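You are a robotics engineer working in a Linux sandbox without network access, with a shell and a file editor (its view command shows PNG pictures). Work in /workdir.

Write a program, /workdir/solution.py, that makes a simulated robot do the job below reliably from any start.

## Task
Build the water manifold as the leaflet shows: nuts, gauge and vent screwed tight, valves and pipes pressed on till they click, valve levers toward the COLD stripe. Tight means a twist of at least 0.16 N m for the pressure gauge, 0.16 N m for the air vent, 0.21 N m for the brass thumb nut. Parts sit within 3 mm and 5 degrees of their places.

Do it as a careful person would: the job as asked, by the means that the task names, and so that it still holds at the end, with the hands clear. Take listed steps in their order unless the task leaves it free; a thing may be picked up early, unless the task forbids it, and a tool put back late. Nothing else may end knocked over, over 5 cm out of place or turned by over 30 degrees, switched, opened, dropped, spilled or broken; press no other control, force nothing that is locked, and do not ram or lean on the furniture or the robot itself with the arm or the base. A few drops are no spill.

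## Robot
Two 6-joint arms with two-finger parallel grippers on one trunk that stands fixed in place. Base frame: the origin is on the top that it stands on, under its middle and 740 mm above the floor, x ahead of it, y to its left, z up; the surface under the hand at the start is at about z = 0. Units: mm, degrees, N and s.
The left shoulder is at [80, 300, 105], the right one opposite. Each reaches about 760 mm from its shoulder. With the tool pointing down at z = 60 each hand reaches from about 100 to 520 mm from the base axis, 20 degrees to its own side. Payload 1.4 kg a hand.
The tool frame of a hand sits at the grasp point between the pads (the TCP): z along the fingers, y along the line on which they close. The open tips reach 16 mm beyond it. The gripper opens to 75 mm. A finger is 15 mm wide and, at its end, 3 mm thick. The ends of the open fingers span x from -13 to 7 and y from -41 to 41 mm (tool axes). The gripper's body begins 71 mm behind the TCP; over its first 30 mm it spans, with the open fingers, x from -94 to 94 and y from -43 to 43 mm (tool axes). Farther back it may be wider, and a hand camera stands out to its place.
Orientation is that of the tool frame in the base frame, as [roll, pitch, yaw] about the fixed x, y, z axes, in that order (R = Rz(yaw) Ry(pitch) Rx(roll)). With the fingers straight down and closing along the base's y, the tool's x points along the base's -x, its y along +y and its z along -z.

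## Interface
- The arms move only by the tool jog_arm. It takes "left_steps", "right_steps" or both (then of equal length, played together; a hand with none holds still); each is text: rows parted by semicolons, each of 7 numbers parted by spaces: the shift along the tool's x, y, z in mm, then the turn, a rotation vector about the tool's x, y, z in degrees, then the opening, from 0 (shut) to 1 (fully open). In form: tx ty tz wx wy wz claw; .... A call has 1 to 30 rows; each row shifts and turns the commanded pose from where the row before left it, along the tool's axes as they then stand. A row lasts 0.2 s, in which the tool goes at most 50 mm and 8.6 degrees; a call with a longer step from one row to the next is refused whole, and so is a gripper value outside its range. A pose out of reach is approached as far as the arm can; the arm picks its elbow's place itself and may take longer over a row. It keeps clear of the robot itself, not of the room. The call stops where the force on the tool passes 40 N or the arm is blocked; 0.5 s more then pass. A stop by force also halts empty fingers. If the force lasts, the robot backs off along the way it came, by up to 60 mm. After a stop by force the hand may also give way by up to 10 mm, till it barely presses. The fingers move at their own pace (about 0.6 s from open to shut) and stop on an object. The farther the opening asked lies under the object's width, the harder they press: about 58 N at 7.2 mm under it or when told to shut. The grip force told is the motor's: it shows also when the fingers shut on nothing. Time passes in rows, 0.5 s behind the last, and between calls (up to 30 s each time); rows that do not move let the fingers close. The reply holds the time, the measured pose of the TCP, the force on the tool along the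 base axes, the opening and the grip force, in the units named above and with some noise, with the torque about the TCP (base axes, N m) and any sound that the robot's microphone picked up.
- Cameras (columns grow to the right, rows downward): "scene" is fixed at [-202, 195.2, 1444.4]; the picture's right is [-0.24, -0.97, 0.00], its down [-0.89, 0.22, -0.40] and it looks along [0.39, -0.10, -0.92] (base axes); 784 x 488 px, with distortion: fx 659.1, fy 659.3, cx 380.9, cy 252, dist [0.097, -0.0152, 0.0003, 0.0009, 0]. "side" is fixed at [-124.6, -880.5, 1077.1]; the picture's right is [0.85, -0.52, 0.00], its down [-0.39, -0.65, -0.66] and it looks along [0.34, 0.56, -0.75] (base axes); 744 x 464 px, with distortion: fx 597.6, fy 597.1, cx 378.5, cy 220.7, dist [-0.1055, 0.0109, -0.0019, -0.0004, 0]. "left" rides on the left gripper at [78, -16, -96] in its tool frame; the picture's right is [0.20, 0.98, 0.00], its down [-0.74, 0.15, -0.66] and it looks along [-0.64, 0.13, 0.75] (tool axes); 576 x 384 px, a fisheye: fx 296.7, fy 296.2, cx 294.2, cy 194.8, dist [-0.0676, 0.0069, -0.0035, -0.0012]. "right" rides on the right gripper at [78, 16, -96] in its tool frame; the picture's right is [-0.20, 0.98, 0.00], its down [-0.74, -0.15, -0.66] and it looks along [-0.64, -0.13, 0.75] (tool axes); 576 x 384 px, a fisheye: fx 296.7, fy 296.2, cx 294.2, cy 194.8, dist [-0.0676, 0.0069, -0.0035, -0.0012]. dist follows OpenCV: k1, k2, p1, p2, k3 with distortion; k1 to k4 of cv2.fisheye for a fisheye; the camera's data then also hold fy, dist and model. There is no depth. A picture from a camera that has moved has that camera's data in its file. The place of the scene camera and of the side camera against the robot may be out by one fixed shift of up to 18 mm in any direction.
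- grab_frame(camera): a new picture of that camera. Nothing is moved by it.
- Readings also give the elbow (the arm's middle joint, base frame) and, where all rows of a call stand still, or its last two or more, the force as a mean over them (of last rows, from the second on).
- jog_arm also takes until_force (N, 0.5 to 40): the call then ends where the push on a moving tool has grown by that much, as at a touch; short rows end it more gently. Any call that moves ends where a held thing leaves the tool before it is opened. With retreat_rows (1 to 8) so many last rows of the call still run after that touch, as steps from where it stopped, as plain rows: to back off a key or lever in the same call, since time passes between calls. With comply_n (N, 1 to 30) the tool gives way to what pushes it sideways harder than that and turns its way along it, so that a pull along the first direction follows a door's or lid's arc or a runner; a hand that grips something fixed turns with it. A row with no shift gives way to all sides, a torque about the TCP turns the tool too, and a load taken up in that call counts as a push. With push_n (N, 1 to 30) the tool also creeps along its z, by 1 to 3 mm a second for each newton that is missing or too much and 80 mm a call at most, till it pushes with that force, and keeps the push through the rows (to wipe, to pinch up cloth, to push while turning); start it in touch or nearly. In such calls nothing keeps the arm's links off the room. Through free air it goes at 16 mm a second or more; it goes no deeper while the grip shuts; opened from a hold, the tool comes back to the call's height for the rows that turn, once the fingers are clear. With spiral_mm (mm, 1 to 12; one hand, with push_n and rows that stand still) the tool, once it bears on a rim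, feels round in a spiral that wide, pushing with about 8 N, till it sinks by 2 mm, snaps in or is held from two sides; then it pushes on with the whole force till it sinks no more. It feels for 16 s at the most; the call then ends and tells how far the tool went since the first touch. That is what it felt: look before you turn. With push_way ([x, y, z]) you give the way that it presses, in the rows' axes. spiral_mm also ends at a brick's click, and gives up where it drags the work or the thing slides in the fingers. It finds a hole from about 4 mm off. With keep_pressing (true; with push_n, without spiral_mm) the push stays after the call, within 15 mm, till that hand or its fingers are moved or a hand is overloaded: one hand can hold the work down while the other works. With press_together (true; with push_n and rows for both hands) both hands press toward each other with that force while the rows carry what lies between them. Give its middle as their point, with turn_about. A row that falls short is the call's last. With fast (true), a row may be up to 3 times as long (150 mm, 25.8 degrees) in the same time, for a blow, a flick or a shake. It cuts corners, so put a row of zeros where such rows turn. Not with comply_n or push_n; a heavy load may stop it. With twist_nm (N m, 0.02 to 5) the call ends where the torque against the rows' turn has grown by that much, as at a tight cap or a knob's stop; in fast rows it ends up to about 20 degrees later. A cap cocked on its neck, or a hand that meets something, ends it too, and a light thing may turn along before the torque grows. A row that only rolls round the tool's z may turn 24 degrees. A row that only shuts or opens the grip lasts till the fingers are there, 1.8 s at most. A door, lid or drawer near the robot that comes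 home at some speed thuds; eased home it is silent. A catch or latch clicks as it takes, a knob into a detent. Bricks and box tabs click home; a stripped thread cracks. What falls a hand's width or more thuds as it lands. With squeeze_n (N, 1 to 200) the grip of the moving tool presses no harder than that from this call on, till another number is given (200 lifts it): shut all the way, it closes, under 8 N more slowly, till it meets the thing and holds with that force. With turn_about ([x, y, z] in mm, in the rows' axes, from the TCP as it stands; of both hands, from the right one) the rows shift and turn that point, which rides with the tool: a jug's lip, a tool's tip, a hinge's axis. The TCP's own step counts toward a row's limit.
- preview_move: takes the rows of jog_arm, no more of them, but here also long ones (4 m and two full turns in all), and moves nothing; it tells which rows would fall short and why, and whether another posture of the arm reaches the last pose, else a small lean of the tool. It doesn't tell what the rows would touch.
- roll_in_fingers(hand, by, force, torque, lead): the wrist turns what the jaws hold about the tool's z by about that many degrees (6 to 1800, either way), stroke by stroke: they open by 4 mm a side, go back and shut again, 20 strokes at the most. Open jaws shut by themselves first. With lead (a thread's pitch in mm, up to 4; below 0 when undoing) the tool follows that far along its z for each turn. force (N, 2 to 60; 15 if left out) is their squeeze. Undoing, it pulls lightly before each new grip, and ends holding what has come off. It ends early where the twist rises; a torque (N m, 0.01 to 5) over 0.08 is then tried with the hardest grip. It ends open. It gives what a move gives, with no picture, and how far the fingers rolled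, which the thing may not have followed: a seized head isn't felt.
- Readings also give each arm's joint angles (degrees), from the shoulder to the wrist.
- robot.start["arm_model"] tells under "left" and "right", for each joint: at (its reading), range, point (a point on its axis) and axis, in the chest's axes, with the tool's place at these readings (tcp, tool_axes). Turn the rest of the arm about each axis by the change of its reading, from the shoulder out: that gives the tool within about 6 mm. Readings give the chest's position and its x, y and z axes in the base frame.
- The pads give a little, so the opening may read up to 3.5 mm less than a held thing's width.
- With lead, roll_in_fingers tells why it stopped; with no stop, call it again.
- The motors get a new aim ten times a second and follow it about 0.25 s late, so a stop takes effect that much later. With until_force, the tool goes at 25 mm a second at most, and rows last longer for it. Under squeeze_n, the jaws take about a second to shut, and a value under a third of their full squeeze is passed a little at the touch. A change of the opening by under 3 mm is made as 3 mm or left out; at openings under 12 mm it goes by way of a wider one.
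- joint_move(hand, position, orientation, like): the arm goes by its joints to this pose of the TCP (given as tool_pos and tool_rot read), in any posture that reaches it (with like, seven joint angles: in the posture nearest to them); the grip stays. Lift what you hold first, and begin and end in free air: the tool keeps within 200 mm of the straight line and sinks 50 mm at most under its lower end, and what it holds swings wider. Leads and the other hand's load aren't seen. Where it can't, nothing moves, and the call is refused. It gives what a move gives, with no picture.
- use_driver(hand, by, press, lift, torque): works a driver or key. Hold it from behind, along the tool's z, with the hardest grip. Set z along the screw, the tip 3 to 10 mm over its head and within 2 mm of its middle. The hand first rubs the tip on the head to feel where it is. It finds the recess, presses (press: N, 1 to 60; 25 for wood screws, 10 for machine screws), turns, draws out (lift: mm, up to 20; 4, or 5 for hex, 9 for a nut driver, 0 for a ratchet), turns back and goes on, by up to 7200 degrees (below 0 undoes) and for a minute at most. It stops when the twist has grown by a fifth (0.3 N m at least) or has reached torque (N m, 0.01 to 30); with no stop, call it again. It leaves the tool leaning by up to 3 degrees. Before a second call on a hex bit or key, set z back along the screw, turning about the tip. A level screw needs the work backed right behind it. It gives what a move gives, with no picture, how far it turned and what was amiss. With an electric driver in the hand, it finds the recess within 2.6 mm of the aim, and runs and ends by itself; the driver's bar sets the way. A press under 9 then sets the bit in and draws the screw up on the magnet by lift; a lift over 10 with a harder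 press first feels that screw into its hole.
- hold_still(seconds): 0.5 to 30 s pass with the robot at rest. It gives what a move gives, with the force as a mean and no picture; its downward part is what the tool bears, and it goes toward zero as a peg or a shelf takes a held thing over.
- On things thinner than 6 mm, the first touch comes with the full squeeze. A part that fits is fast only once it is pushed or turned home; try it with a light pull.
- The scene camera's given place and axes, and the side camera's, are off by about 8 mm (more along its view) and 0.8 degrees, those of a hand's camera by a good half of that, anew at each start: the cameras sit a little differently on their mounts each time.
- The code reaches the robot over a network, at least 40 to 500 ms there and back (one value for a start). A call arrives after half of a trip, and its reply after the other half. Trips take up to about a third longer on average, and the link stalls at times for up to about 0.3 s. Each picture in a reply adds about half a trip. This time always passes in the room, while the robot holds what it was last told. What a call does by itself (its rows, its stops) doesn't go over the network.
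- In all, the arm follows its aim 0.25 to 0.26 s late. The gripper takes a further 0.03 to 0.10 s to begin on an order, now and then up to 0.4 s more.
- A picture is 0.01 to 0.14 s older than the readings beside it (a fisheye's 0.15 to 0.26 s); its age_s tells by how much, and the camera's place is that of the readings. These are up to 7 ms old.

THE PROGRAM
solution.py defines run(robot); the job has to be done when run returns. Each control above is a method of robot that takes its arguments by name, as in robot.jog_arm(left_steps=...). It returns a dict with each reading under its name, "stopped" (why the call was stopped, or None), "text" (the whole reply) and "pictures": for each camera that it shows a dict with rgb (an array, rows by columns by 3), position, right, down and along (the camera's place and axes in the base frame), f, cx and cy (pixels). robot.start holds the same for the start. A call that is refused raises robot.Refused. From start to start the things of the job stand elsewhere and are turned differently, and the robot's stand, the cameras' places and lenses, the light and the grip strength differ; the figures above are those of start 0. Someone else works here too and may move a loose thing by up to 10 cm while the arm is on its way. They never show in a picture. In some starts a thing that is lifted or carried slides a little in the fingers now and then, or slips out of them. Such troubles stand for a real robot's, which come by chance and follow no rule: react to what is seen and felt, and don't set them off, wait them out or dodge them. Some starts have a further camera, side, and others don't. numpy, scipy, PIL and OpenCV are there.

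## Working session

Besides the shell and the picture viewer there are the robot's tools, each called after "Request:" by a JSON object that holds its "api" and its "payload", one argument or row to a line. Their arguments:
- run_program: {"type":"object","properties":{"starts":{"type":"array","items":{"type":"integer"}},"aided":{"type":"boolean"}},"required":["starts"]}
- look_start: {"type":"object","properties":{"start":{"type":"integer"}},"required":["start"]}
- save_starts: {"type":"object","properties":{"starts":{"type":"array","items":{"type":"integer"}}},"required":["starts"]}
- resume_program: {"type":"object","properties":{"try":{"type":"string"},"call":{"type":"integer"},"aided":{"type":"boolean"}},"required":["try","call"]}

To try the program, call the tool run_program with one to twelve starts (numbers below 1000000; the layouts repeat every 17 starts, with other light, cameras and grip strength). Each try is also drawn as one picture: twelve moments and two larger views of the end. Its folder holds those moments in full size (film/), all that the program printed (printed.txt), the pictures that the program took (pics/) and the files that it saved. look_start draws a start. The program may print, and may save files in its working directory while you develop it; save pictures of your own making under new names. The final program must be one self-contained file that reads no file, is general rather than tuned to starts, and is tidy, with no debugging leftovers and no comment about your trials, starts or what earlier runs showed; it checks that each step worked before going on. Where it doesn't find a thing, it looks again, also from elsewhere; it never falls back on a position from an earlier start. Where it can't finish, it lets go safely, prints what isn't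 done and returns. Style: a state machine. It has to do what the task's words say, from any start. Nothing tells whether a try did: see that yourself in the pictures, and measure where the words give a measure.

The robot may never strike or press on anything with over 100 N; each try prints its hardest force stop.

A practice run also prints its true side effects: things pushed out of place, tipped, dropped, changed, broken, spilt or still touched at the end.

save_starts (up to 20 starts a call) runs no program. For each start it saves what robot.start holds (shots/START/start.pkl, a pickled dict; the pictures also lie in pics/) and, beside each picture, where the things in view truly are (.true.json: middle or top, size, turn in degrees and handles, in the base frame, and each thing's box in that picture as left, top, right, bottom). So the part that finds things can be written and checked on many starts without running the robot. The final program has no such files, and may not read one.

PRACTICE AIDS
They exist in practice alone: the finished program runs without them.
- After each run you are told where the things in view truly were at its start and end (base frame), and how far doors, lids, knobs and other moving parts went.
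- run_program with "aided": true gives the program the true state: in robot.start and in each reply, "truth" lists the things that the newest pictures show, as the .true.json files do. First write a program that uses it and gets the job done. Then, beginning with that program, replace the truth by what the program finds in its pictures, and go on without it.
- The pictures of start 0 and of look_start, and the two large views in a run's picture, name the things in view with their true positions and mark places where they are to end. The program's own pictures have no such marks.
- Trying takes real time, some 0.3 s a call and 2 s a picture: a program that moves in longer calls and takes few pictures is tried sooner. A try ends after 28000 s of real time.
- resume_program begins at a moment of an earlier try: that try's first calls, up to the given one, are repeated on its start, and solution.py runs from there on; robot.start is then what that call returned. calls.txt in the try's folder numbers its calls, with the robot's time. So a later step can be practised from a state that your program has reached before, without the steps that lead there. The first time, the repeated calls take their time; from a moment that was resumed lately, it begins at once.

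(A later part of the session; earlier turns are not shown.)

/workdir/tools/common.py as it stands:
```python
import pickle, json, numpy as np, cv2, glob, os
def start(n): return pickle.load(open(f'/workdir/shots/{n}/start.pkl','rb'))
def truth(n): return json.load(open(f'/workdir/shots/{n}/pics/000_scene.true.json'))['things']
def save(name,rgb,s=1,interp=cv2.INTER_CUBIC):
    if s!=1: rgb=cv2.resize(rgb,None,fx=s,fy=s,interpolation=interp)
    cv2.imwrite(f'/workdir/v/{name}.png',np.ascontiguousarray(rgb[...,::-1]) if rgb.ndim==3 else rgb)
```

```bash
cd /workdir; ls -R runs | head -60; cut -c1-300 runs/002_start0/printed.txt | grep -v "^right_\|^chest" | head -90; cat runs/002_start0/calls.txt | cut -c1-200
```

```text
runs:
002_start0

runs/002_start0:
calls.txt
film
film.png
pics
printed.txt
solution.py

runs/002_start0/film:
00_0s.png
01_0s.png
02_6s.png
03_6s.png
04_6s.png
05_11s.png
06_11s.png
07_16s.png
08_16s.png
09_16s.png
10_18s.png
11_18s.png

runs/002_start0/pics:
000_left.json
000_left.png
000_right.json
000_right.png
000_scene.json
000_scene.png
000_side.json
000_side.png
025_left.json
025_left.png
/workdir/runs/002_start0 ['Refused', 'start']
['stopped', 'text', 'time_s', 'left_tool_pos', 'left_tool_rot', 'left_wrist_force', 'left_moment', 'left_grip_width', 'left_finger_force', 'left_joint angles', 'left_elbow', 'right_tool_pos', 'right_tool_rot', 'right_wrist_force', 'right_moment', 'right_grip_width', 'right_finger_force', 'right_join
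## up [] None
time_s: 1.0
left_tool_pos: [394.9, 294.9, 152.2]
left_tool_rot: [-179.6, -0.3, -180.0]
left_wrist_force: [-4.4, -0.1, -3.4]
left_moment: [-0.03, -0.04, -0.05]
left_grip_width: 75.0
left_finger_force: 0.1
left_joint angles: [0.6, 25.2, 0.0, 67.5, 87.6, 89.6, 0.6]
left_elbow: [191.9, 299.1, 344.1]
left hand out of reach, approached as far as the arm can: row 2 (row 2: joint 4 at its end (1 is at the shoulder); short by 31.0 mm and 0.0 degrees)
left joints allow a turn about the tool's z of: [120.0, -120.0]
['stopped', 'text', 'time_s', 'left_tool_pos', 'left_tool_rot', 'left_wrist_force', 'left_moment', 'left_grip_width', 'left_finger_force', 'left_joint angles', 'left_elbow', 'left hand out of reach, approached as far as the arm can', 'right_tool_pos', 'right_tool_rot', 'right_wrist_force', 'right_mo
1.6837704181671143
## zero [] None
time_s: 1.8
left_tool_pos: [395.0, 294.9, 152.2]
left_tool_rot: [-179.6, -0.3, -180.0]
left_wrist_force: [-4.5, 0.8, -3.5]
left_mean force: [-4.76, 0.05, -2.65]
left_moment: [-0.02, -0.05, 0.0]
left_grip_width: 75.0
left_finger_force: 0.1
left_joint angles: [0.6, 25.2, 0.0, 67.5, 87.6, 89.6, 0.6]
left_elbow: [191.9, 299.1, 344.1]
left joints allow a turn about the tool's z of: [120.0, -120.0]
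2.940394163131714
## zero [] None
time_s: 2.5
left_tool_pos: [395.0, 294.9, 152.2]
left_tool_rot: [-179.6, -0.3, -180.0]
left_wrist_force: [-4.9, 0.0, -2.2]
left_mean force: [-4.48, 0.07, -2.41]
left_moment: [0.02, 0.0, -0.04]
left_grip_width: 75.0
left_finger_force: 0.1
left_joint angles: [0.6, 25.2, 0.0, 67.5, 87.6, 89.6, 0.6]
left_elbow: [191.9, 299.1, 344.1]
left joints allow a turn about the tool's z of: [120.0, -120.0]
[395.1, 295.6, 152.8] [-179.6, -0.2, -179.9] [-0.1, -0.9, 0.8] 3.3
[395.1, 295.8, 152.8] [-179.6, -0.2, -179.9] [-2.5, -0.2, -1.1] 4.1
[394.9, 297.3, 152.7] [-179.6, -0.2, -179.9] [-1.4, 0.2, -0.1] 4.8
[395.0, 298.6, 152.5] [-179.6, -0.2, -179.8] [-1.2, 0.0, 0.1] 5.6
[395.0, 298.7, 152.5] [-179.6, -0.2, -179.9] [-1.0, -0.7, 1.3] 6.4
[395.0, 300.4, 152.5] [-179.6, -0.2, -179.8] [-1.3, 0.1, -0.1] 7.2
[394.3, 300.7, 152.8] [-179.6, -0.4, -179.9] [-4.3, -0.8, -2.8] 7.9
[394.5, 300.8, 152.7] [-179.6, -0.3, -179.8] [-0.1, -0.6, 0.4] 8.7
[394.4, 300.8, 152.8] [-179.6, -0.3, -179.8] [-1.7, 0.2, -0.3] 9.5
[394.5, 300.8, 152.8] [-179.6, -0.3, -179.8] [-2.2, -1.4, -1.6] 10.2
[394.3, 300.8, 152.9] [-179.6, -0.3, -179.8] [-0.4, 0.0, -0.9] 11.0
[394.3, 300.8, 152.9] [-179.6, -0.3, -179.8] [-1.0, 0.0, -0.8] 11.8
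[394.3, 300.9, 152.9] [-179.6, -0.3, -179.8] [2.1, -0.5, 0.0] 12.6
[394.0, 301.0, 152.6] [-179.6, -0.3, -179.8] [6.6, -0.5, 3.4] 13.3
[393.4, 300.9, 151.9] [-179.6, -0.6, -179.8] [3.9, 0.9, 1.1] 14.1
[391.7, 301.1, 151.2] [-179.6, -0.8, -179.8] [5.9, -0.9, 2.0] 14.9
[391.7, 301.2, 151.1] [-179.6, -0.8, -179.8] [3.0, -0.5, 1.2] 15.7
[390.1, 301.0, 150.8] [-179.6, -0.9, -179.8] [3.8, 0.1, 2.1] 16.4
35.27999758720398
## grab ['left'] None
taken
['stopped', 'text', 'taken', 'truth', 'pictures']
[{'name': 'manifold backplate', 'centre': [319.0, 36.0, 34.0], 'size': [340.0, 156.0, 67.0], 'yaw': -92.0, 'tilt': 0, 'foot_top_z': [0.0, 67.0]}, {'name': 'red banded manifold bar', 'centre': [351.0, 292.0, 27.0], 'size': [326.0, 30.0, 54.0], 'yaw': 1.0, 'tilt': 0, 'foot_top_z': [0.0, 54.0]}, {'name
37.78510522842407
## prev [] None
left hand would fall short: row 1 (row 1: joint 4 at its end (1 is at the shoulder); short by 288.0 mm and 0.0 degrees; no clear posture reaches the last pose from here)
['stopped', 'text', 'left hand would fall short', 'truth', 'pictures']
## hold [] None
time_s: 17.6
left_tool_pos: [390.1, 301.0, 150.8]
left_tool_rot: [-179.6, -1.0, -179.8]
left_wrist_force: [4.1, -0.9, 2.2]
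left_mean force: [3.95, -0.5, 1.63]
left_moment: [-0.01, 0.04, 0.06]
left_grip_width: 75.0
left_finger_force: 0.1
left_joint angles: [-0.4, 24.6, 0.0, 68.9, 87.5, 89.6, -0.1]
left_elbow: [190.0, 301.0, 344.8]
Traceback (most recent call last):
  File "solution.py", line 22, in run
    r=robot.joint_move(hand='left',position=[320,60,200],orientation=[180,0,180]); show('jm',r)
1 1.0 s jog_arm
2 1.8 s jog_arm
3 2.5 s jog_arm
4 3.3 s jog_arm
5 4.1 s jog_arm
6 4.8 s jog_arm
7 5.6 s jog_arm
8 6.4 s jog_arm
9 7.2 s jog_arm
10 7.9 s jog_arm
11 8.7 s jog_arm
12 9.5 s jog_arm
13 10.2 s jog_arm
14 11.0 s jog_arm
15 11.8 s jog_arm
16 12.6 s jog_arm
17 13.3 s jog_arm
18 14.1 s jog_arm
19 14.9 s jog_arm
20 15.7 s jog_arm
21 16.4 s jog_arm
22 16.5 s grab_frame
23 16.6 s preview_move
24 17.6 s hold_still
```

```bash
cd /workdir; mkdir -p dev; cat > dev/kin.py <<'E'
import numpy as np
from scipy.spatial.transform import Rotation as Ro
def rot(v): return Ro.from_rotvec(v,degrees=True).as_matrix()
def rotvec(R): return Ro.from_matrix(R).as_rotvec(degrees=True)
def rx(a): return rot([a,0,0])
def ry(a): return rot([0,a,0])
def rz(a): return rot([0,0,a])
def pose(R=None,p=(0,0,0)):
    T=np.eye(4)
    if R is not None: T[:3,:3]=R
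    T[:3,3]=p
    return T
def inv(T): return pose(T[:3,:3].T,-T[:3,:3].T@T[:3,3])
def unit(v): v=np.asarray(v,float); return v/np.linalg.norm(v)
SIDE={'left':1,'right':-1}
LIM=np.array([[-148,173],[-88,118],[2,175],[-88,88],[2,178],[-118,118]],float)
L1,L2,A2,L4,LT,XT=264.0,np.hypot(245,60),np.degrees(np.arctan2(60,245)),73.9,166.3,44.0
def frames(hand,q):
    s=SIDE[hand]
    T1=pose(rz(-s*q[0]),(60,300*s,105))
    T2=T1@pose(ry(q[1]),(20,0,0))
    T3=T2@pose(ry(q[2]),(0,0,L1))
    T4=T3@pose(ry(q[3]),(-60,0,245))
    T5=T4@pose(rx(-s*(q[4]-90)),(0,0,L4))
    T6=T5@pose(rz(-s*q[5]))
    return [T1,T2,T3,T4,T5,T6,T6@pose(None,(XT,0,LT))]
def fk(hand,q): return frames(hand,q)[-1]
def ik(hand,T):
    s=SIDE[hand]; R=T[:3,:3]
    W=T[:3,3]-R@[XT,0,LT]-[60,300*s,105]
    a=np.degrees(np.arctan2(W[1],W[0]))
    R=rz(-a)@R; z=R[:,2]
    b=-np.degrees(np.arcsin(np.clip(z[1],-1,1)))
    p=np.degrees(np.arctan2(z[0],z[2]))%360
    R6=(ry(p)@rx(b)).T@R
    c=np.degrees(np.arctan2(R6[1,0],R6[0,0]))
    r=np.hypot(W[0],W[1])-20-L4*np.sin(np.radians(p)); h=W[2]-L4*np.cos(np.radians(p))
    d=np.hypot(r,h); ce=(d*d-L1*L1-L2*L2)/(2*L1*L2)
    if abs(ce)>1: return None
    e=np.arccos(ce)
    q2=np.degrees(np.arctan2(r,h)-np.arctan2(L2*np.sin(e),L1+L2*np.cos(e)))
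    q3=np.degrees(e)+A2
    return np.array([-s*a,q2,q3,p-q2-q3,90-s*b,-s*c])
def margin(q): return -99 if q is None else min((q-LIM[:,0]).min(),(LIM[:,1]-q).min())
def meas(r,h): return pose(Ro.from_euler('xyz',r[h+'_tool_rot'],degrees=True).as_matrix(),r[h+'_tool_pos'])
def joints(r,h): return np.array(r[h+'_joint angles'])[[0,1,3,4,5,6]]
DOWN=ry(180)
def down(p,yaw=0,tilt=0,tdir=None):
    "tool down; yaw about base z; tip leaning by tilt toward heading tdir"
    tdir=yaw if tdir is None else tdir
    return pose(rz(tdir)@ry(-tilt)@rz(yaw-tdir)@DOWN,p)
CAM={h:pose(np.array([[.2*s,.98,0],[-.74,.15*s,-.66],[-.64,.13*s,.75]]).T,(78,-16*s,-96)) for h,s in SIDE.items()}
def campose(p):
    R=np.array([p['right'],p['down'],p['along']]).T
    u,_,v=np.linalg.svd(R)
    return pose(u@v,p['position'])
E
cd dev; python3 -c "
from kin import *
import sys; sys.path.insert(0,'../tools')
from common import *
np.set_printoptions(precision=3,suppress=True)
for i in (0,1,3,7,16):
  d=start(i)
  for h in SIDE:
    q=np.array(d['arm_model'][h]['at'])[[0,1,3,4,5,6]]; T=fk(h,q); M=meas(d,h)
    print(i,h,q,T[:3,3]-M[:3,3],rotvec(T[:3,:3]@M[:3,:3].T), ik(h,M)-q)
    C=inv(M)@campose(d['pictures'][h]); print('   ',C[:3,3],rotvec(C[:3,:3]))
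for r in range(100,600,40):
    out=[]
    for t in (0,5,10,15,20,30,45,60,90):
        zs=[z for z in range(0,500,2) if margin(ik('left',down((60+r,300,z),0,t)))>0]
        out.append('%3d..%3d'%(min(zs),max(zs)) if zs else '   -    ')
    print(r,out)
"
```

```text
0 left [ 0.51 24.83 75.13 80.72 89.6   0.57] [-0.027  0.013  0.062] [ 0.007 -0.016 -0.04 ] [-0.006  0.022 -0.014  0.008 -0.007  0.034]
    [ 78.413 -16.339 -96.438] [-34.263 -27.939  74.75 ]
0 right [ 0.53 25.48 73.52 81.9  89.62  0.5 ] [-0.152  0.106 -0.016] [-0.028  0.003  0.03 ] [-0.032  0.034 -0.054  0.016 -0.028 -0.002]
    [ 78.638  16.179 -97.166] [-29.374 -36.211  96.781]
1 left [ 0.56 25.07 72.98 82.39 89.52  0.56] [-0.024 -0.117  0.183] [ 0.024 -0.055 -0.   ] [-0.028  0.058 -0.032  0.029 -0.025 -0.028]
    [ 77.844 -16.541 -96.284] [-34.415 -27.939  74.662]
1 right [ 0.48 25.41 73.72 81.76 89.59  0.51] [-0.052  0.005  0.045] [ 0.002 -0.006 -0.03 ] [ 0.004  0.019 -0.016  0.004  0.002 -0.026]
    [ 77.939  16.08  -97.278] [-29.499 -36.234  96.826]
3 left [ 0.46 24.84 74.92 80.75 89.54  0.5 ] [ 0.069 -0.02   0.084] [0.044 0.014 0.04 ] [-0.017 -0.033  0.064 -0.045 -0.044 -0.057]
    [ 77.844 -15.941 -96.289] [-34.347 -27.85   74.661]
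3 right [-58.71   1.73 102.95  75.26  90.61 -58.59] [ 0.235  0.134 -0.082] [ 0.031 -0.011 -0.022] [-0.039 -0.024  0.009 -0.006  0.025 -0.061]
    [ 77.58   16.588 -97.145] [-29.474 -36.181  96.836]
7 left [ 0.46 24.8  76.44 78.91 89.65  0.58] [0.082 0.024 0.169] [ 0.052 -0.046  0.02 ] [-0.017  0.025  0.011  0.01  -0.052 -0.037]
    [ 78.464 -15.837 -96.418] [-34.421 -27.897  74.706]
7 right [-58.66   1.77 103.08  74.96  90.33 -58.66] [ 0.21  -0.122 -0.076] [-0.034 -0.017 -0.001] [-0.025 -0.012 -0.002  0.052 -0.003 -0.026]
    [ 77.84   16.691 -97.218] [-29.47  -36.218  96.822]
16 left [ 0.53 24.98 73.09 82.33 89.62  0.56] [0.082 0.152 0.036] [0.024 0.004 0.03 ] [ 0.016 -0.025  0.044 -0.023 -0.024 -0.014]
    [ 77.674 -16.072 -96.15 ] [-34.421 -28.018  74.689]
16 right [-45.57   4.72 100.    75.4   90.3  -45.48] [0.187 0.123 0.014] [-0.025 -0.002  0.01 ] [-0.053  0.009 -0.006  0.016 -0.016 -0.043]
    [ 78.732  16.496 -95.918] [-29.532 -36.34   96.813]
100 ['  0..148', '  0..158', '  0..168', '  0..180', '  0..194', '  0..226', ' 62..290', '   -    ', '   -    ']
140 ['  0..166', '  0..178', '  0..192', '  0..206', '  0..222', '  0..260', '  0..326', '114..406', '   -    ']
180 ['  0..176', '  0..192', '  0..208', '  0..224', '  0..242', '  0..282', '  0..350', ' 42..428', '244..498']
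220 ['  0..180', '  0..196', '  0..216', '  0..234', '  0..254', '  0..296', '  0..366', ' 32..442', '188..498']
260 ['  0..176', '  0..196', '  0..218', '  0..238', '  0..260', '  0..304', '  0..376', ' 14..448', '146..498']
300 ['  0..168', '  0..190', '  0..214', '  0..236', '  0..258', '  0..306', '  0..378', '  0..448', '138..498']
340 ['  0..152', '  0..178', '  0..202', '  0..228', '  0..252', '  0..302', '  0..374', '  0..444', ' 92..498']
380 ['  0..128', '  0..156', '  0..184', '  0..212', '  0..238', '  0..290', '  0..364', '  0..432', ' 78..498']
420 ['  0.. 90', '  0..126', '  0..158', '  0..188', '  0..216', '  0..272', '  0..348', '  0..416', ' 66..498']
460 ['  0.. 32', '  0.. 78', '  0..116', '  0..152', '  0..184', '  0..244', '  0..322', '  0..396', ' 48..498']
500 ['   -    ', '   -    ', '  0.. 46', '  0.. 94', '  0..134', '  0..202', '  0..290', '  0..370', ' 20..498']
540 ['   -    ', '   -    ', '   -    ', '   -    ', '  0.. 56', '  0..148', '  0..252', '  0..340', '  0..494']
580 ['   -    ', '   -    ', '   -    ', '   -    ', '   -    ', '  0.. 68', '  0..202', '  0..302', '  0..466']
```

```bash
cd /workdir; cat > dev/mot.py <<'E'
import numpy as np, pickle, cv2
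from kin import *
class Rig:
    def __init__(s,robot):
        s.robot=robot; s.r=robot.start; s.log=[]
        s.cmd={h:meas(s.r,h) for h in SIDE}
        s.claw={h:1.0 for h in SIDE}
    def T(s,h): return meas(s.r,h)
    def q(s,h): return joints(s.r,h)
    def play(s,paths,claw=None,**kw):
        "paths: hand -> list of poses"
        n=max(len(p) for p in paths.values())
        for i0 in range(0,n,30):
            args={}
            for h,p in paths.items():
                if claw is not None: s.claw[h]=claw
                rows=[]
                for i in range(i0,min(n,i0+30)):
                    T=p[min(i,len(p)-1)]; D=inv(s.cmd[h])@T; s.cmd[h]=T
                    rows.append(' '.join('%.3f'%v for v in [*D[:3,3],*rotvec(D[:3,:3]),s.claw[h]]))
                args[h+'_steps']=';'.join(rows)
            s.r=s.robot.jog_arm(**args,**kw)
            extra=[l for l in s.r['text'].split('\n') if not l.startswith(('left_','right_','chest','time_s')) and 'joints allow' not in l]
            if extra or s.r['stopped']: print('   !',s.r['stopped'],extra)
            if s.r['stopped']:
                for h in paths: s.cmd[h]=s.T(h)
                return s.r['stopped']
    def jpath(s,h,T,mm=48,deg=8.3):
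        q0=ik(h,s.cmd[h]); q1=ik(h,T)
        assert margin(q1)>0,(h,q1,T)
        for n in range(1,200):
            P=[fk(h,q0+(q1-q0)*i/n) for i in range(n+1)]
            if all(np.linalg.norm(a[:3,3]-b[:3,3])<mm and np.linalg.norm(rotvec(a[:3,:3].T@b[:3,:3]))<deg for a,b in zip(P,P[1:])): return P[1:]
    def lpath(s,h,T,mm=48,deg=8.3,A=None):
        A=s.cmd[h] if A is None else A
        v=rotvec(A[:3,:3].T@T[:3,:3]); d=T[:3,3]-A[:3,3]
        n=int(max(np.linalg.norm(d)/mm,np.linalg.norm(v)/deg))+1
        return [pose(A[:3,:3]@rot(v*i/n),A[:3,3]+d*i/n) for i in range(1,n+1)]
    def go(s,h,T,**kw): return s.play({h:s.jpath(h,T)},**kw)
    def gofast(s,goals,**kw): return s.play({h:s.jpath(h,T,120,22) for h,T in goals.items()},fast=True,**kw)
    def line(s,h,T,mm=48,**kw): return s.play({h:s.lpath(h,T,mm)},**kw)
    def snap(s,cam,tag=''):
        g=s.robot.grab_frame(camera=cam); p=g['pictures'][cam]
        s.log.append(dict(cam=cam,tag=tag,pic=p,truth=g.get('truth'),r={k:v for k,v in s.r.items() if k not in('pictures','truth','text','arm_model')},cmd=dict(s.cmd)))
        return p,g.get('truth')
    def dump(s): pickle.dump(s.log,open('log.pkl','wb'))
    def view(s,h,target,dist,elev=None,head=None,minz=75):
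        "tool pose that puts target at dist in the camera, at a given elevation/heading of the view"
        X=inv(s.T(h))@campose(s.robot.start['pictures'][h]) if False else CAM[h]
        best=None
        for yaw in range(-180,180,10):
          for tilt in range(-50,80,5):
           for side in (-40,-20,0,20,40):
            R=rz(yaw)@ry(-tilt)@rx(side)@DOWN
            for dv in (-40,):
                d=unit(R@X[:3,:3]@[0,dv/297,1])
                el=np.degrees(np.arcsin(-d[2])); hd=np.degrees(np.arctan2(d[1],d[0]))
                c=0
                if elev is not None: c+=abs(el-elev)
                if head is not None: c+=abs((hd-head+180)%360-180)*np.cos(np.radians(el))
                c+=abs(side)*.1
                if best and c>best[0]: continue
                T=pose(R,np.array(target)-d*dist-R@X[:3,3])
                pts=np.array([[0,41,16],[0,-41,16],[-94,43,-71],[-94,-43,-71],[94,43,-71],[94,-43,-71]])@R.T+T[:3,3]
                if pts[:,2].min()<minz: continue
                if margin(ik(h,T))>3: best=(c,T)
        return None if best is None else best[1]
E
cat > solution.py <<'E'
import sys,time; sys.path.insert(0,'/workdir/dev')
from mot import *
def run(robot):
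    g=Rig(robot); t=time.time()
    def look(h,p,d,el,hd,tag,minz=75):
        T=g.view(h,p,d,el,hd,minz)
        if T is None: print('no',tag); return
        a=g.cmd[h].copy()
        hi=lambda A: down((A[0,3],A[1,3],230),np.degrees(np.arctan2(A[1,3]-300*SIDE[h],A[0,3]-60)),45)
        if np.linalg.norm(a[:3,3]-T[:3,3])>120: g.gofast({h:hi(a)}); g.gofast({h:hi(T)})
        g.go(h,T); g.snap(h,tag); print(tag,len(g.log)-1,g.T(h)[:3,3],g.r['time_s'],time.time()-t)
    try:
        look('left',(351,292,30),240,85,None,'bar')
        look('left',(351,292,30),200,35,-80,'barside')
        look('left',(440,292,30),150,55,0,'barend')
        look('left',(250,292,30),150,75,None,'barend2')
        look('left',(462,120,6),170,70,None,'clamp',55)
        look('left',(350,560,6),190,70,None,'clamp2',55)
        look('left',(320,36,30),300,80,None,'plate')
        look('left',(324,166,30),170,70,None,'saddle')
        look('left',(324,166,30),170,35,-90,'saddle2')
        look('left',(610,100,60),190,30,0,'leaflet',100)
        look('left',(610,-10,60),190,30,0,'leaflet',100)
        look('left',(630,130,150),170,20,0,'leaflet',100)
        look('left',(630,0,150),170,20,0,'leaflet',100)
        g.gofast({'left':down((300,400,250),20,45)})
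        look('right',(246,-237,11),150,80,None,'valve',45)
        look('right',(246,-237,11),150,35,90,'valve',45)
        look('right',(254,-477,11),150,35,-80,'valve',45)
        look('right',(254,-477,11),150,35,10,'valve',45)
        look('right',(318,-234,18),150,30,20,'gauge',50)
        look('right',(337,-370,15),150,60,None,'vent',50)
        look('right',(430,-260,40),220,40,0,'rack',110)
        look('right',(430,-260,40),220,85,None,'rack',110)
        look('right',(490,-40,11),170,60,None,'valves',50)
    finally: g.dump()
E
```

```text
(no output)
```

Request:
{"api": "run_program", "payload": {
  "starts": [0],
  "aided": true
}}

```text
start 0: the program crashed; ended at 26 s after 13 calls; force stops 0; side effects: none; picture: runs/003_start0/film.png
truly, at the start (base frame, mm): manifold backplate middle [319.0, 36.0, 34.0], turned -92.0 degrees; red banded manifold bar middle [351.0, 292.0, 27.0], turned 1.0 degrees; blue banded manifold bar middle [465.0, 353.0, 27.0], turned -3.0 degrees; clamp bar middle [350.0, 573.0, 10.0], turned -142.0 degrees; clamp bar middle [462.0, 120.0, 6.0], turned -22.0 degrees; brass thumb nut middle [609.0, 419.0, 7.0], turned -86.0 degrees; brass thumb nut middle [497.0, 91.0, 7.0], turned 31.0 degrees; pressure gauge middle [318.0, -234.0, 18.0], turned -51.0 degrees; air vent middle [337.0, -370.0, 15.0], turned 118.0 degrees; red shutoff valve middle [484.0, 1.0, 11.0], turned 99.0 degrees; red shutoff valve middle [498.0, -78.0, 11.0], turned 36.0 degrees; red shutoff valve middle [543.0, -433.0, 11.0], turned 8.0 degrees; blue shutoff valve middle [246.0, -237.0, 11.0], turned 174.0 degrees; blue shutoff valve middle [137.0, -49.0, 11.0], turned -108.0 degrees; blue shutoff valve middle [254.0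, -477.0, 11.0], turned 13.0 degrees; red pipe tail middle [439.0, -195.0, 48.0], turned -90.0 degrees
truly, at the end (base frame, mm): manifold backplate middle [319.0, 36.0, 34.0], turned -92.0 degrees; red banded manifold bar middle [351.0, 292.0, 27.0], turned 1.0 degrees; blue banded manifold bar middle [465.0, 353.0, 27.0], turned -3.0 degrees; clamp bar middle [350.0, 573.0, 10.0], turned -142.0 degrees; clamp bar middle [462.0, 120.0, 6.0], turned -22.0 degrees; brass thumb nut middle [609.0, 419.0, 7.0], turned -86.0 degrees; brass thumb nut middle [497.0, 91.0, 7.0], turned 31.0 degrees; pressure gauge middle [318.0, -234.0, 18.0], turned -51.0 degrees; air vent middle [337.0, -370.0, 15.0], turned 118.0 degrees; red shutoff valve middle [484.0, 1.0, 11.0], turned 99.0 degrees; red shutoff valve middle [498.0, -78.0, 11.0], turned 36.0 degrees; red shutoff valve middle [543.0, -433.0, 11.0], turned 8.0 degrees; blue shutoff valve middle [246.0, -237.0, 11.0], turned 174.0 degrees; blue shutoff valve middle [137.0, -49.0, 11.0], turned -108.0 degrees; blue shutoff valve middle [254.0, -477.0, 11.0], turned 13.0 degrees; red pipe tail middle [439.0, -195.0, 48.0], turned -90.0 degrees
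bar 0 [351.4 313.  142.8] 3.9 8.607873916625977
barside 1 [343.4 338.6  90.2] 10.0 21.366013288497925
no barend
no barend2
no clamp
clamp2 2 [341.2 556.4  73.4] 16.1 36.146620750427246
plate 3 [332.5  24.  204.3] 23.7 56.9652361869812
no saddle
no saddle2
Traceback (most recent call last):
  File "solution.py", line 22, in run
    look('left',(610,100,60),190,30,0,'leaflet',100)
    ~~~~^^^^^^^^^^^^^^^^^^^^^^^^^^^^^^^^^^^^^^^^^^^^
  File "solution.py", line 10, in look
    if np.linalg.norm(a[:3,3]-T[:3,3])>120: g.gofast({h:hi(a)}); g.gofast({h:hi(T)})
                                                                 ~~~~~~~~^^^^^^^^^^^
  File "/workdir/dev/mot.py", line 40, in gofast
    def gofast(s,goals,**kw): return s.play({h:s.jpath(h,T,120,22) for h,T in goals.items()},fast=True,**kw)
                                               ~~~~~~~^^^^^^^^^^^^
  File "/workdir/dev/mot.py", line 30, in jpath
    assert margin(q1)>0,(h,q1,T)
           ^^^^^^^^^^^^
AssertionError: ('left', None, array([[-6.55057041e-01,  3.76564132e-01,  6.55057041e-01,
         5.86068811e+02],
       [ 2.66271052e-01,  9.26390552e-01, -2.66271052e-01,
         8.61607666e+01],
       [-7.07106781e-01,  0.00000000e+00, -7.07106781e-01,
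         2.30000000e+02],
       [ 0.00000000e+00,  0.00000000e+00,  0.00000000e+00,
         1.00000000e+00]]))
```

```bash
cd /workdir; cat > solution.py <<'E'
import sys,time; sys.path.insert(0,'/workdir/dev')
from mot import *
def run(robot):
    g=Rig(robot); t=time.time()
    def look(h,p,d,el,hd,tag,minz=75):
        for k in range(8):
            T=g.view(h,p,d+15*k,el,hd,minz)
            if T is not None: break
        else: print('no',tag); return
        a=g.cmd[h].copy()
        def hi(A):
            an=np.arctan2(A[1,3]-300*SIDE[h],A[0,3]-60)
            return down((60+350*np.cos(an),300*SIDE[h]+350*np.sin(an),220),np.degrees(an),30)
        if np.linalg.norm(a[:3,3]-T[:3,3])>90: g.gofast({h:hi(a)}); g.gofast({h:hi(T)})
        g.go(h,T); g.snap(h,tag); print(tag,len(g.log)-1,g.T(h)[:3,3],g.r['time_s'],time.time()-t)
    try:
        look('left',(351,292,30),240,85,None,'bar')
        look('left',(351,292,30),200,30,-80,'barside',65)
        look('left',(440,292,30),180,55,0,'barend',65)
        look('left',(250,292,30),180,75,None,'barend2',65)
        look('left',(462,120,6),170,70,None,'clamp',35)
        look('left',(350,560,6),190,70,None,'clamp2',45)
        look('left',(320,36,30),300,80,None,'plate')
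        look('left',(324,166,30),170,70,None,'saddle')
        look('left',(324,166,30),170,25,-90,'saddle2')
        look('left',(610,100,60),220,30,0,'leaflet',100)
        look('left',(610,-10,60),220,30,0,'leaflet',100)
        look('left',(630,130,150),200,20,0,'leaflet',100)
        look('left',(630,0,150),200,20,0,'leaflet',100)
        g.gofast({'left':down((300,400,250),20,45)})
        look('right',(246,-237,11),150,80,None,'valve',35)
        look('right',(246,-237,11),150,30,90,'valve',35)
        look('right',(254,-477,11),150,30,-80,'valve',30)
        look('right',(254,-477,11),150,30,10,'valve',30)
        look('right',(318,-234,18),150,25,20,'gauge',45)
        look('right',(337,-370,15),150,60,None,'vent',40)
        look('right',(430,-260,40),220,40,0,'rack',100)
        look('right',(430,-260,40),220,85,None,'rack',100)
        look('right',(490,-40,11),170,60,None,'valves',40)
    finally: g.dump()
E
```

```text
(no output)
```

Request:
{"api": "run_program", "payload": {
  "starts": [0]
}}

```text
start 0: the program ran to its end; ended at 114 s after 77 calls; force stops 0; side effects: none; picture: runs/004_start0/film.png
truly, at the start (base frame, mm): manifold backplate middle [319.0, 36.0, 34.0], turned -92.0 degrees; red banded manifold bar middle [351.0, 292.0, 27.0], turned 1.0 degrees; blue banded manifold bar middle [465.0, 353.0, 27.0], turned -3.0 degrees; clamp bar middle [350.0, 573.0, 10.0], turned -142.0 degrees; clamp bar middle [462.0, 120.0, 6.0], turned -22.0 degrees; brass thumb nut middle [609.0, 419.0, 7.0], turned -86.0 degrees; brass thumb nut middle [497.0, 91.0, 7.0], turned 31.0 degrees; pressure gauge middle [318.0, -234.0, 18.0], turned -51.0 degrees; air vent middle [337.0, -370.0, 15.0], turned 118.0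 degrees; red shutoff valve middle [484.0, 1.0, 11.0], turned 99.0 degrees; red shutoff valve middle [498.0, -78.0, 11.0], turned 36.0 degrees; red shutoff valve middle [543.0, -433.0, 11.0], turned 8.0 degrees; blue shutoff valve middle [246.0, -237.0, 11.0], turned 174.0 degrees; blue shutoff valve middle [137.0, -49.0, 11.0], turned -108.0 degrees; blue shutoff valve middle [254.0, -477.0, 11.0], turned 13.0 degrees; red pipe tail middle [439.0, -195.0, 48.0], turned -90.0 degrees
truly, at the end (base frame, mm): manifold backplate middle [319.0, 36.0, 34.0], turned -92.0 degrees; red banded manifold bar middle [283.0, 233.0, 27.0], turned 1.0 degrees; blue banded manifold bar middle [465.0, 353.0, 27.0], turned -3.0 degrees; clamp bar middle [350.0, 573.0, 10.0], turned -142.0 degrees; clamp bar middle [462.0, 120.0, 6.0], turned -22.0 degrees; brass thumb nut middle [609.0, 419.0, 7.0], turned -86.0 degrees; brass thumb nut middle [497.0, 91.0, 7.0], turned 31.0 degrees; pressure gauge middle [318.0, -234.0, 18.0], turned -51.0 degrees; air vent middle [337.0, -370.0, 15.0], turned 118.0 degrees; red shutoff valve middle [484.0, 1.0, 11.0], turned 99.0 degrees; red shutoff valve middle [498.0, -78.0, 11.0], turned 36.0 degrees; red shutoff valve middle [543.0, -433.0, 11.0], turned 8.0 degrees; blue shutoff valve middle [246.0, -237.0, 11.0], turned 174.0 degrees; blue shutoff valve middle [137.0, -49.0, 11.0], turned -108.0 degrees; blue shutoff valve middle [254.0, -477.0, 11.0], turned 13.0 degrees; red pipe tail middle [439.0, -195.0, 48.0], turned -90.0 degrees
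bar 0 [351.4 313.  143.2] 3.9 11.40956425666809
barside 1 [343.7 348.6  81.6] 9.9 26.321550846099854
barend 2 [418.4 292.3  86. ] 14.0 38.22713327407837
barend2 3 [253.9 297.3  89.1] 20.1 55.78958320617676
clamp 4 [462.4 117.8  57.6] 26.9 74.0038812160492
clamp2 5 [340.6 557.2  75. ] 33.1 89.07126784324646
plate 6 [331.8  23.8 204.1] 40.2 106.23340797424316
saddle 7 [327.7 159.6  95. ] 46.9 124.70192575454712
saddle2 8 [322.3 179.4  90.6] 52.6 141.6620316505432
leaflet 9 [533.2 105.8 124.2] 56.8 153.74707508087158
leaflet 10 [527.6  14.3 115. ] 60.5 165.54843997955322
leaflet 11 [556.7 138.7 187.9] 64.1 176.7475049495697
leaflet 12 [554.1   9.5 185.3] 68.0 188.9040687084198
valve 13 [ 237.7 -237.5   54.1] 76.4 215.3432536125183
valve 14 [ 245.1 -252.1   50.9] 79.1 224.90148544311523
valve 15 [ 249.1 -451.6   46.8] 83.9 241.04537558555603
valve 16 [ 229.6 -482.1   45.1] 87.3 253.26849937438965
gauge 17 [ 318.9 -236.3   69.6] 92.3 267.3927335739136
vent 18 [ 335.5 -378.6   57. ] 98.4 285.7585732936859
rack 19 [ 375.4 -261.1  126.4] 102.5 297.3954107761383
rack 20 [ 413.1 -252.1  133. ] 106.5 309.76979994773865
valves 21 [497.9 -48.4  63.4] 113.8 328.13700222969055
```

```bash
cd /workdir/tools; cat >> common.py <<'E'
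def runlog(name): return pickle.load(open(glob.glob(f'/workdir/runs/{name}*/log.pkl')[0],'rb'))
def sheet(name,ims,cols=2,s=1.0,labels=None):
    ims=[cv2.resize(i,None,fx=s,fy=s,interpolation=cv2.INTER_CUBIC if s>1 else cv2.INTER_AREA) for i in ims]
    H=max(i.shape[0] for i in ims); W=max(i.shape[1] for i in ims)
    rows=-(-len(ims)//cols); out=np.zeros((rows*H,cols*W,3),np.uint8)
    for k,i in enumerate(ims):
        y,x=k//cols*H,k%cols*W
        out[y:y+i.shape[0],x:x+i.shape[1]]=i
        if labels is not None:
            cv2.putText(out,str(labels[k]),(x+3,y+14),0,.45,(0,0,0),3); cv2.putText(out,str(labels[k]),(x+3,y+14),0,.45,(255,255,0),1)
    save(name,out)
E
python3 -c "
from common import *
L=runlog('004')
f=lambda ks:[L[k]['pic']['rgb'][:300] for k in ks]
sheet('a',f([0,1,2,3,4,5]),2,1.35)
sheet('b',f([6,7,8,17,18,21]),2,1.35)
sheet('c',[L[k]['pic']['rgb'][::-1,::-1] for k in (9,10,11,12)],2,1.4)
sheet('d',f([13,14,15,16,19,20]),2,1.35)
"
```

```text
(no output)
```

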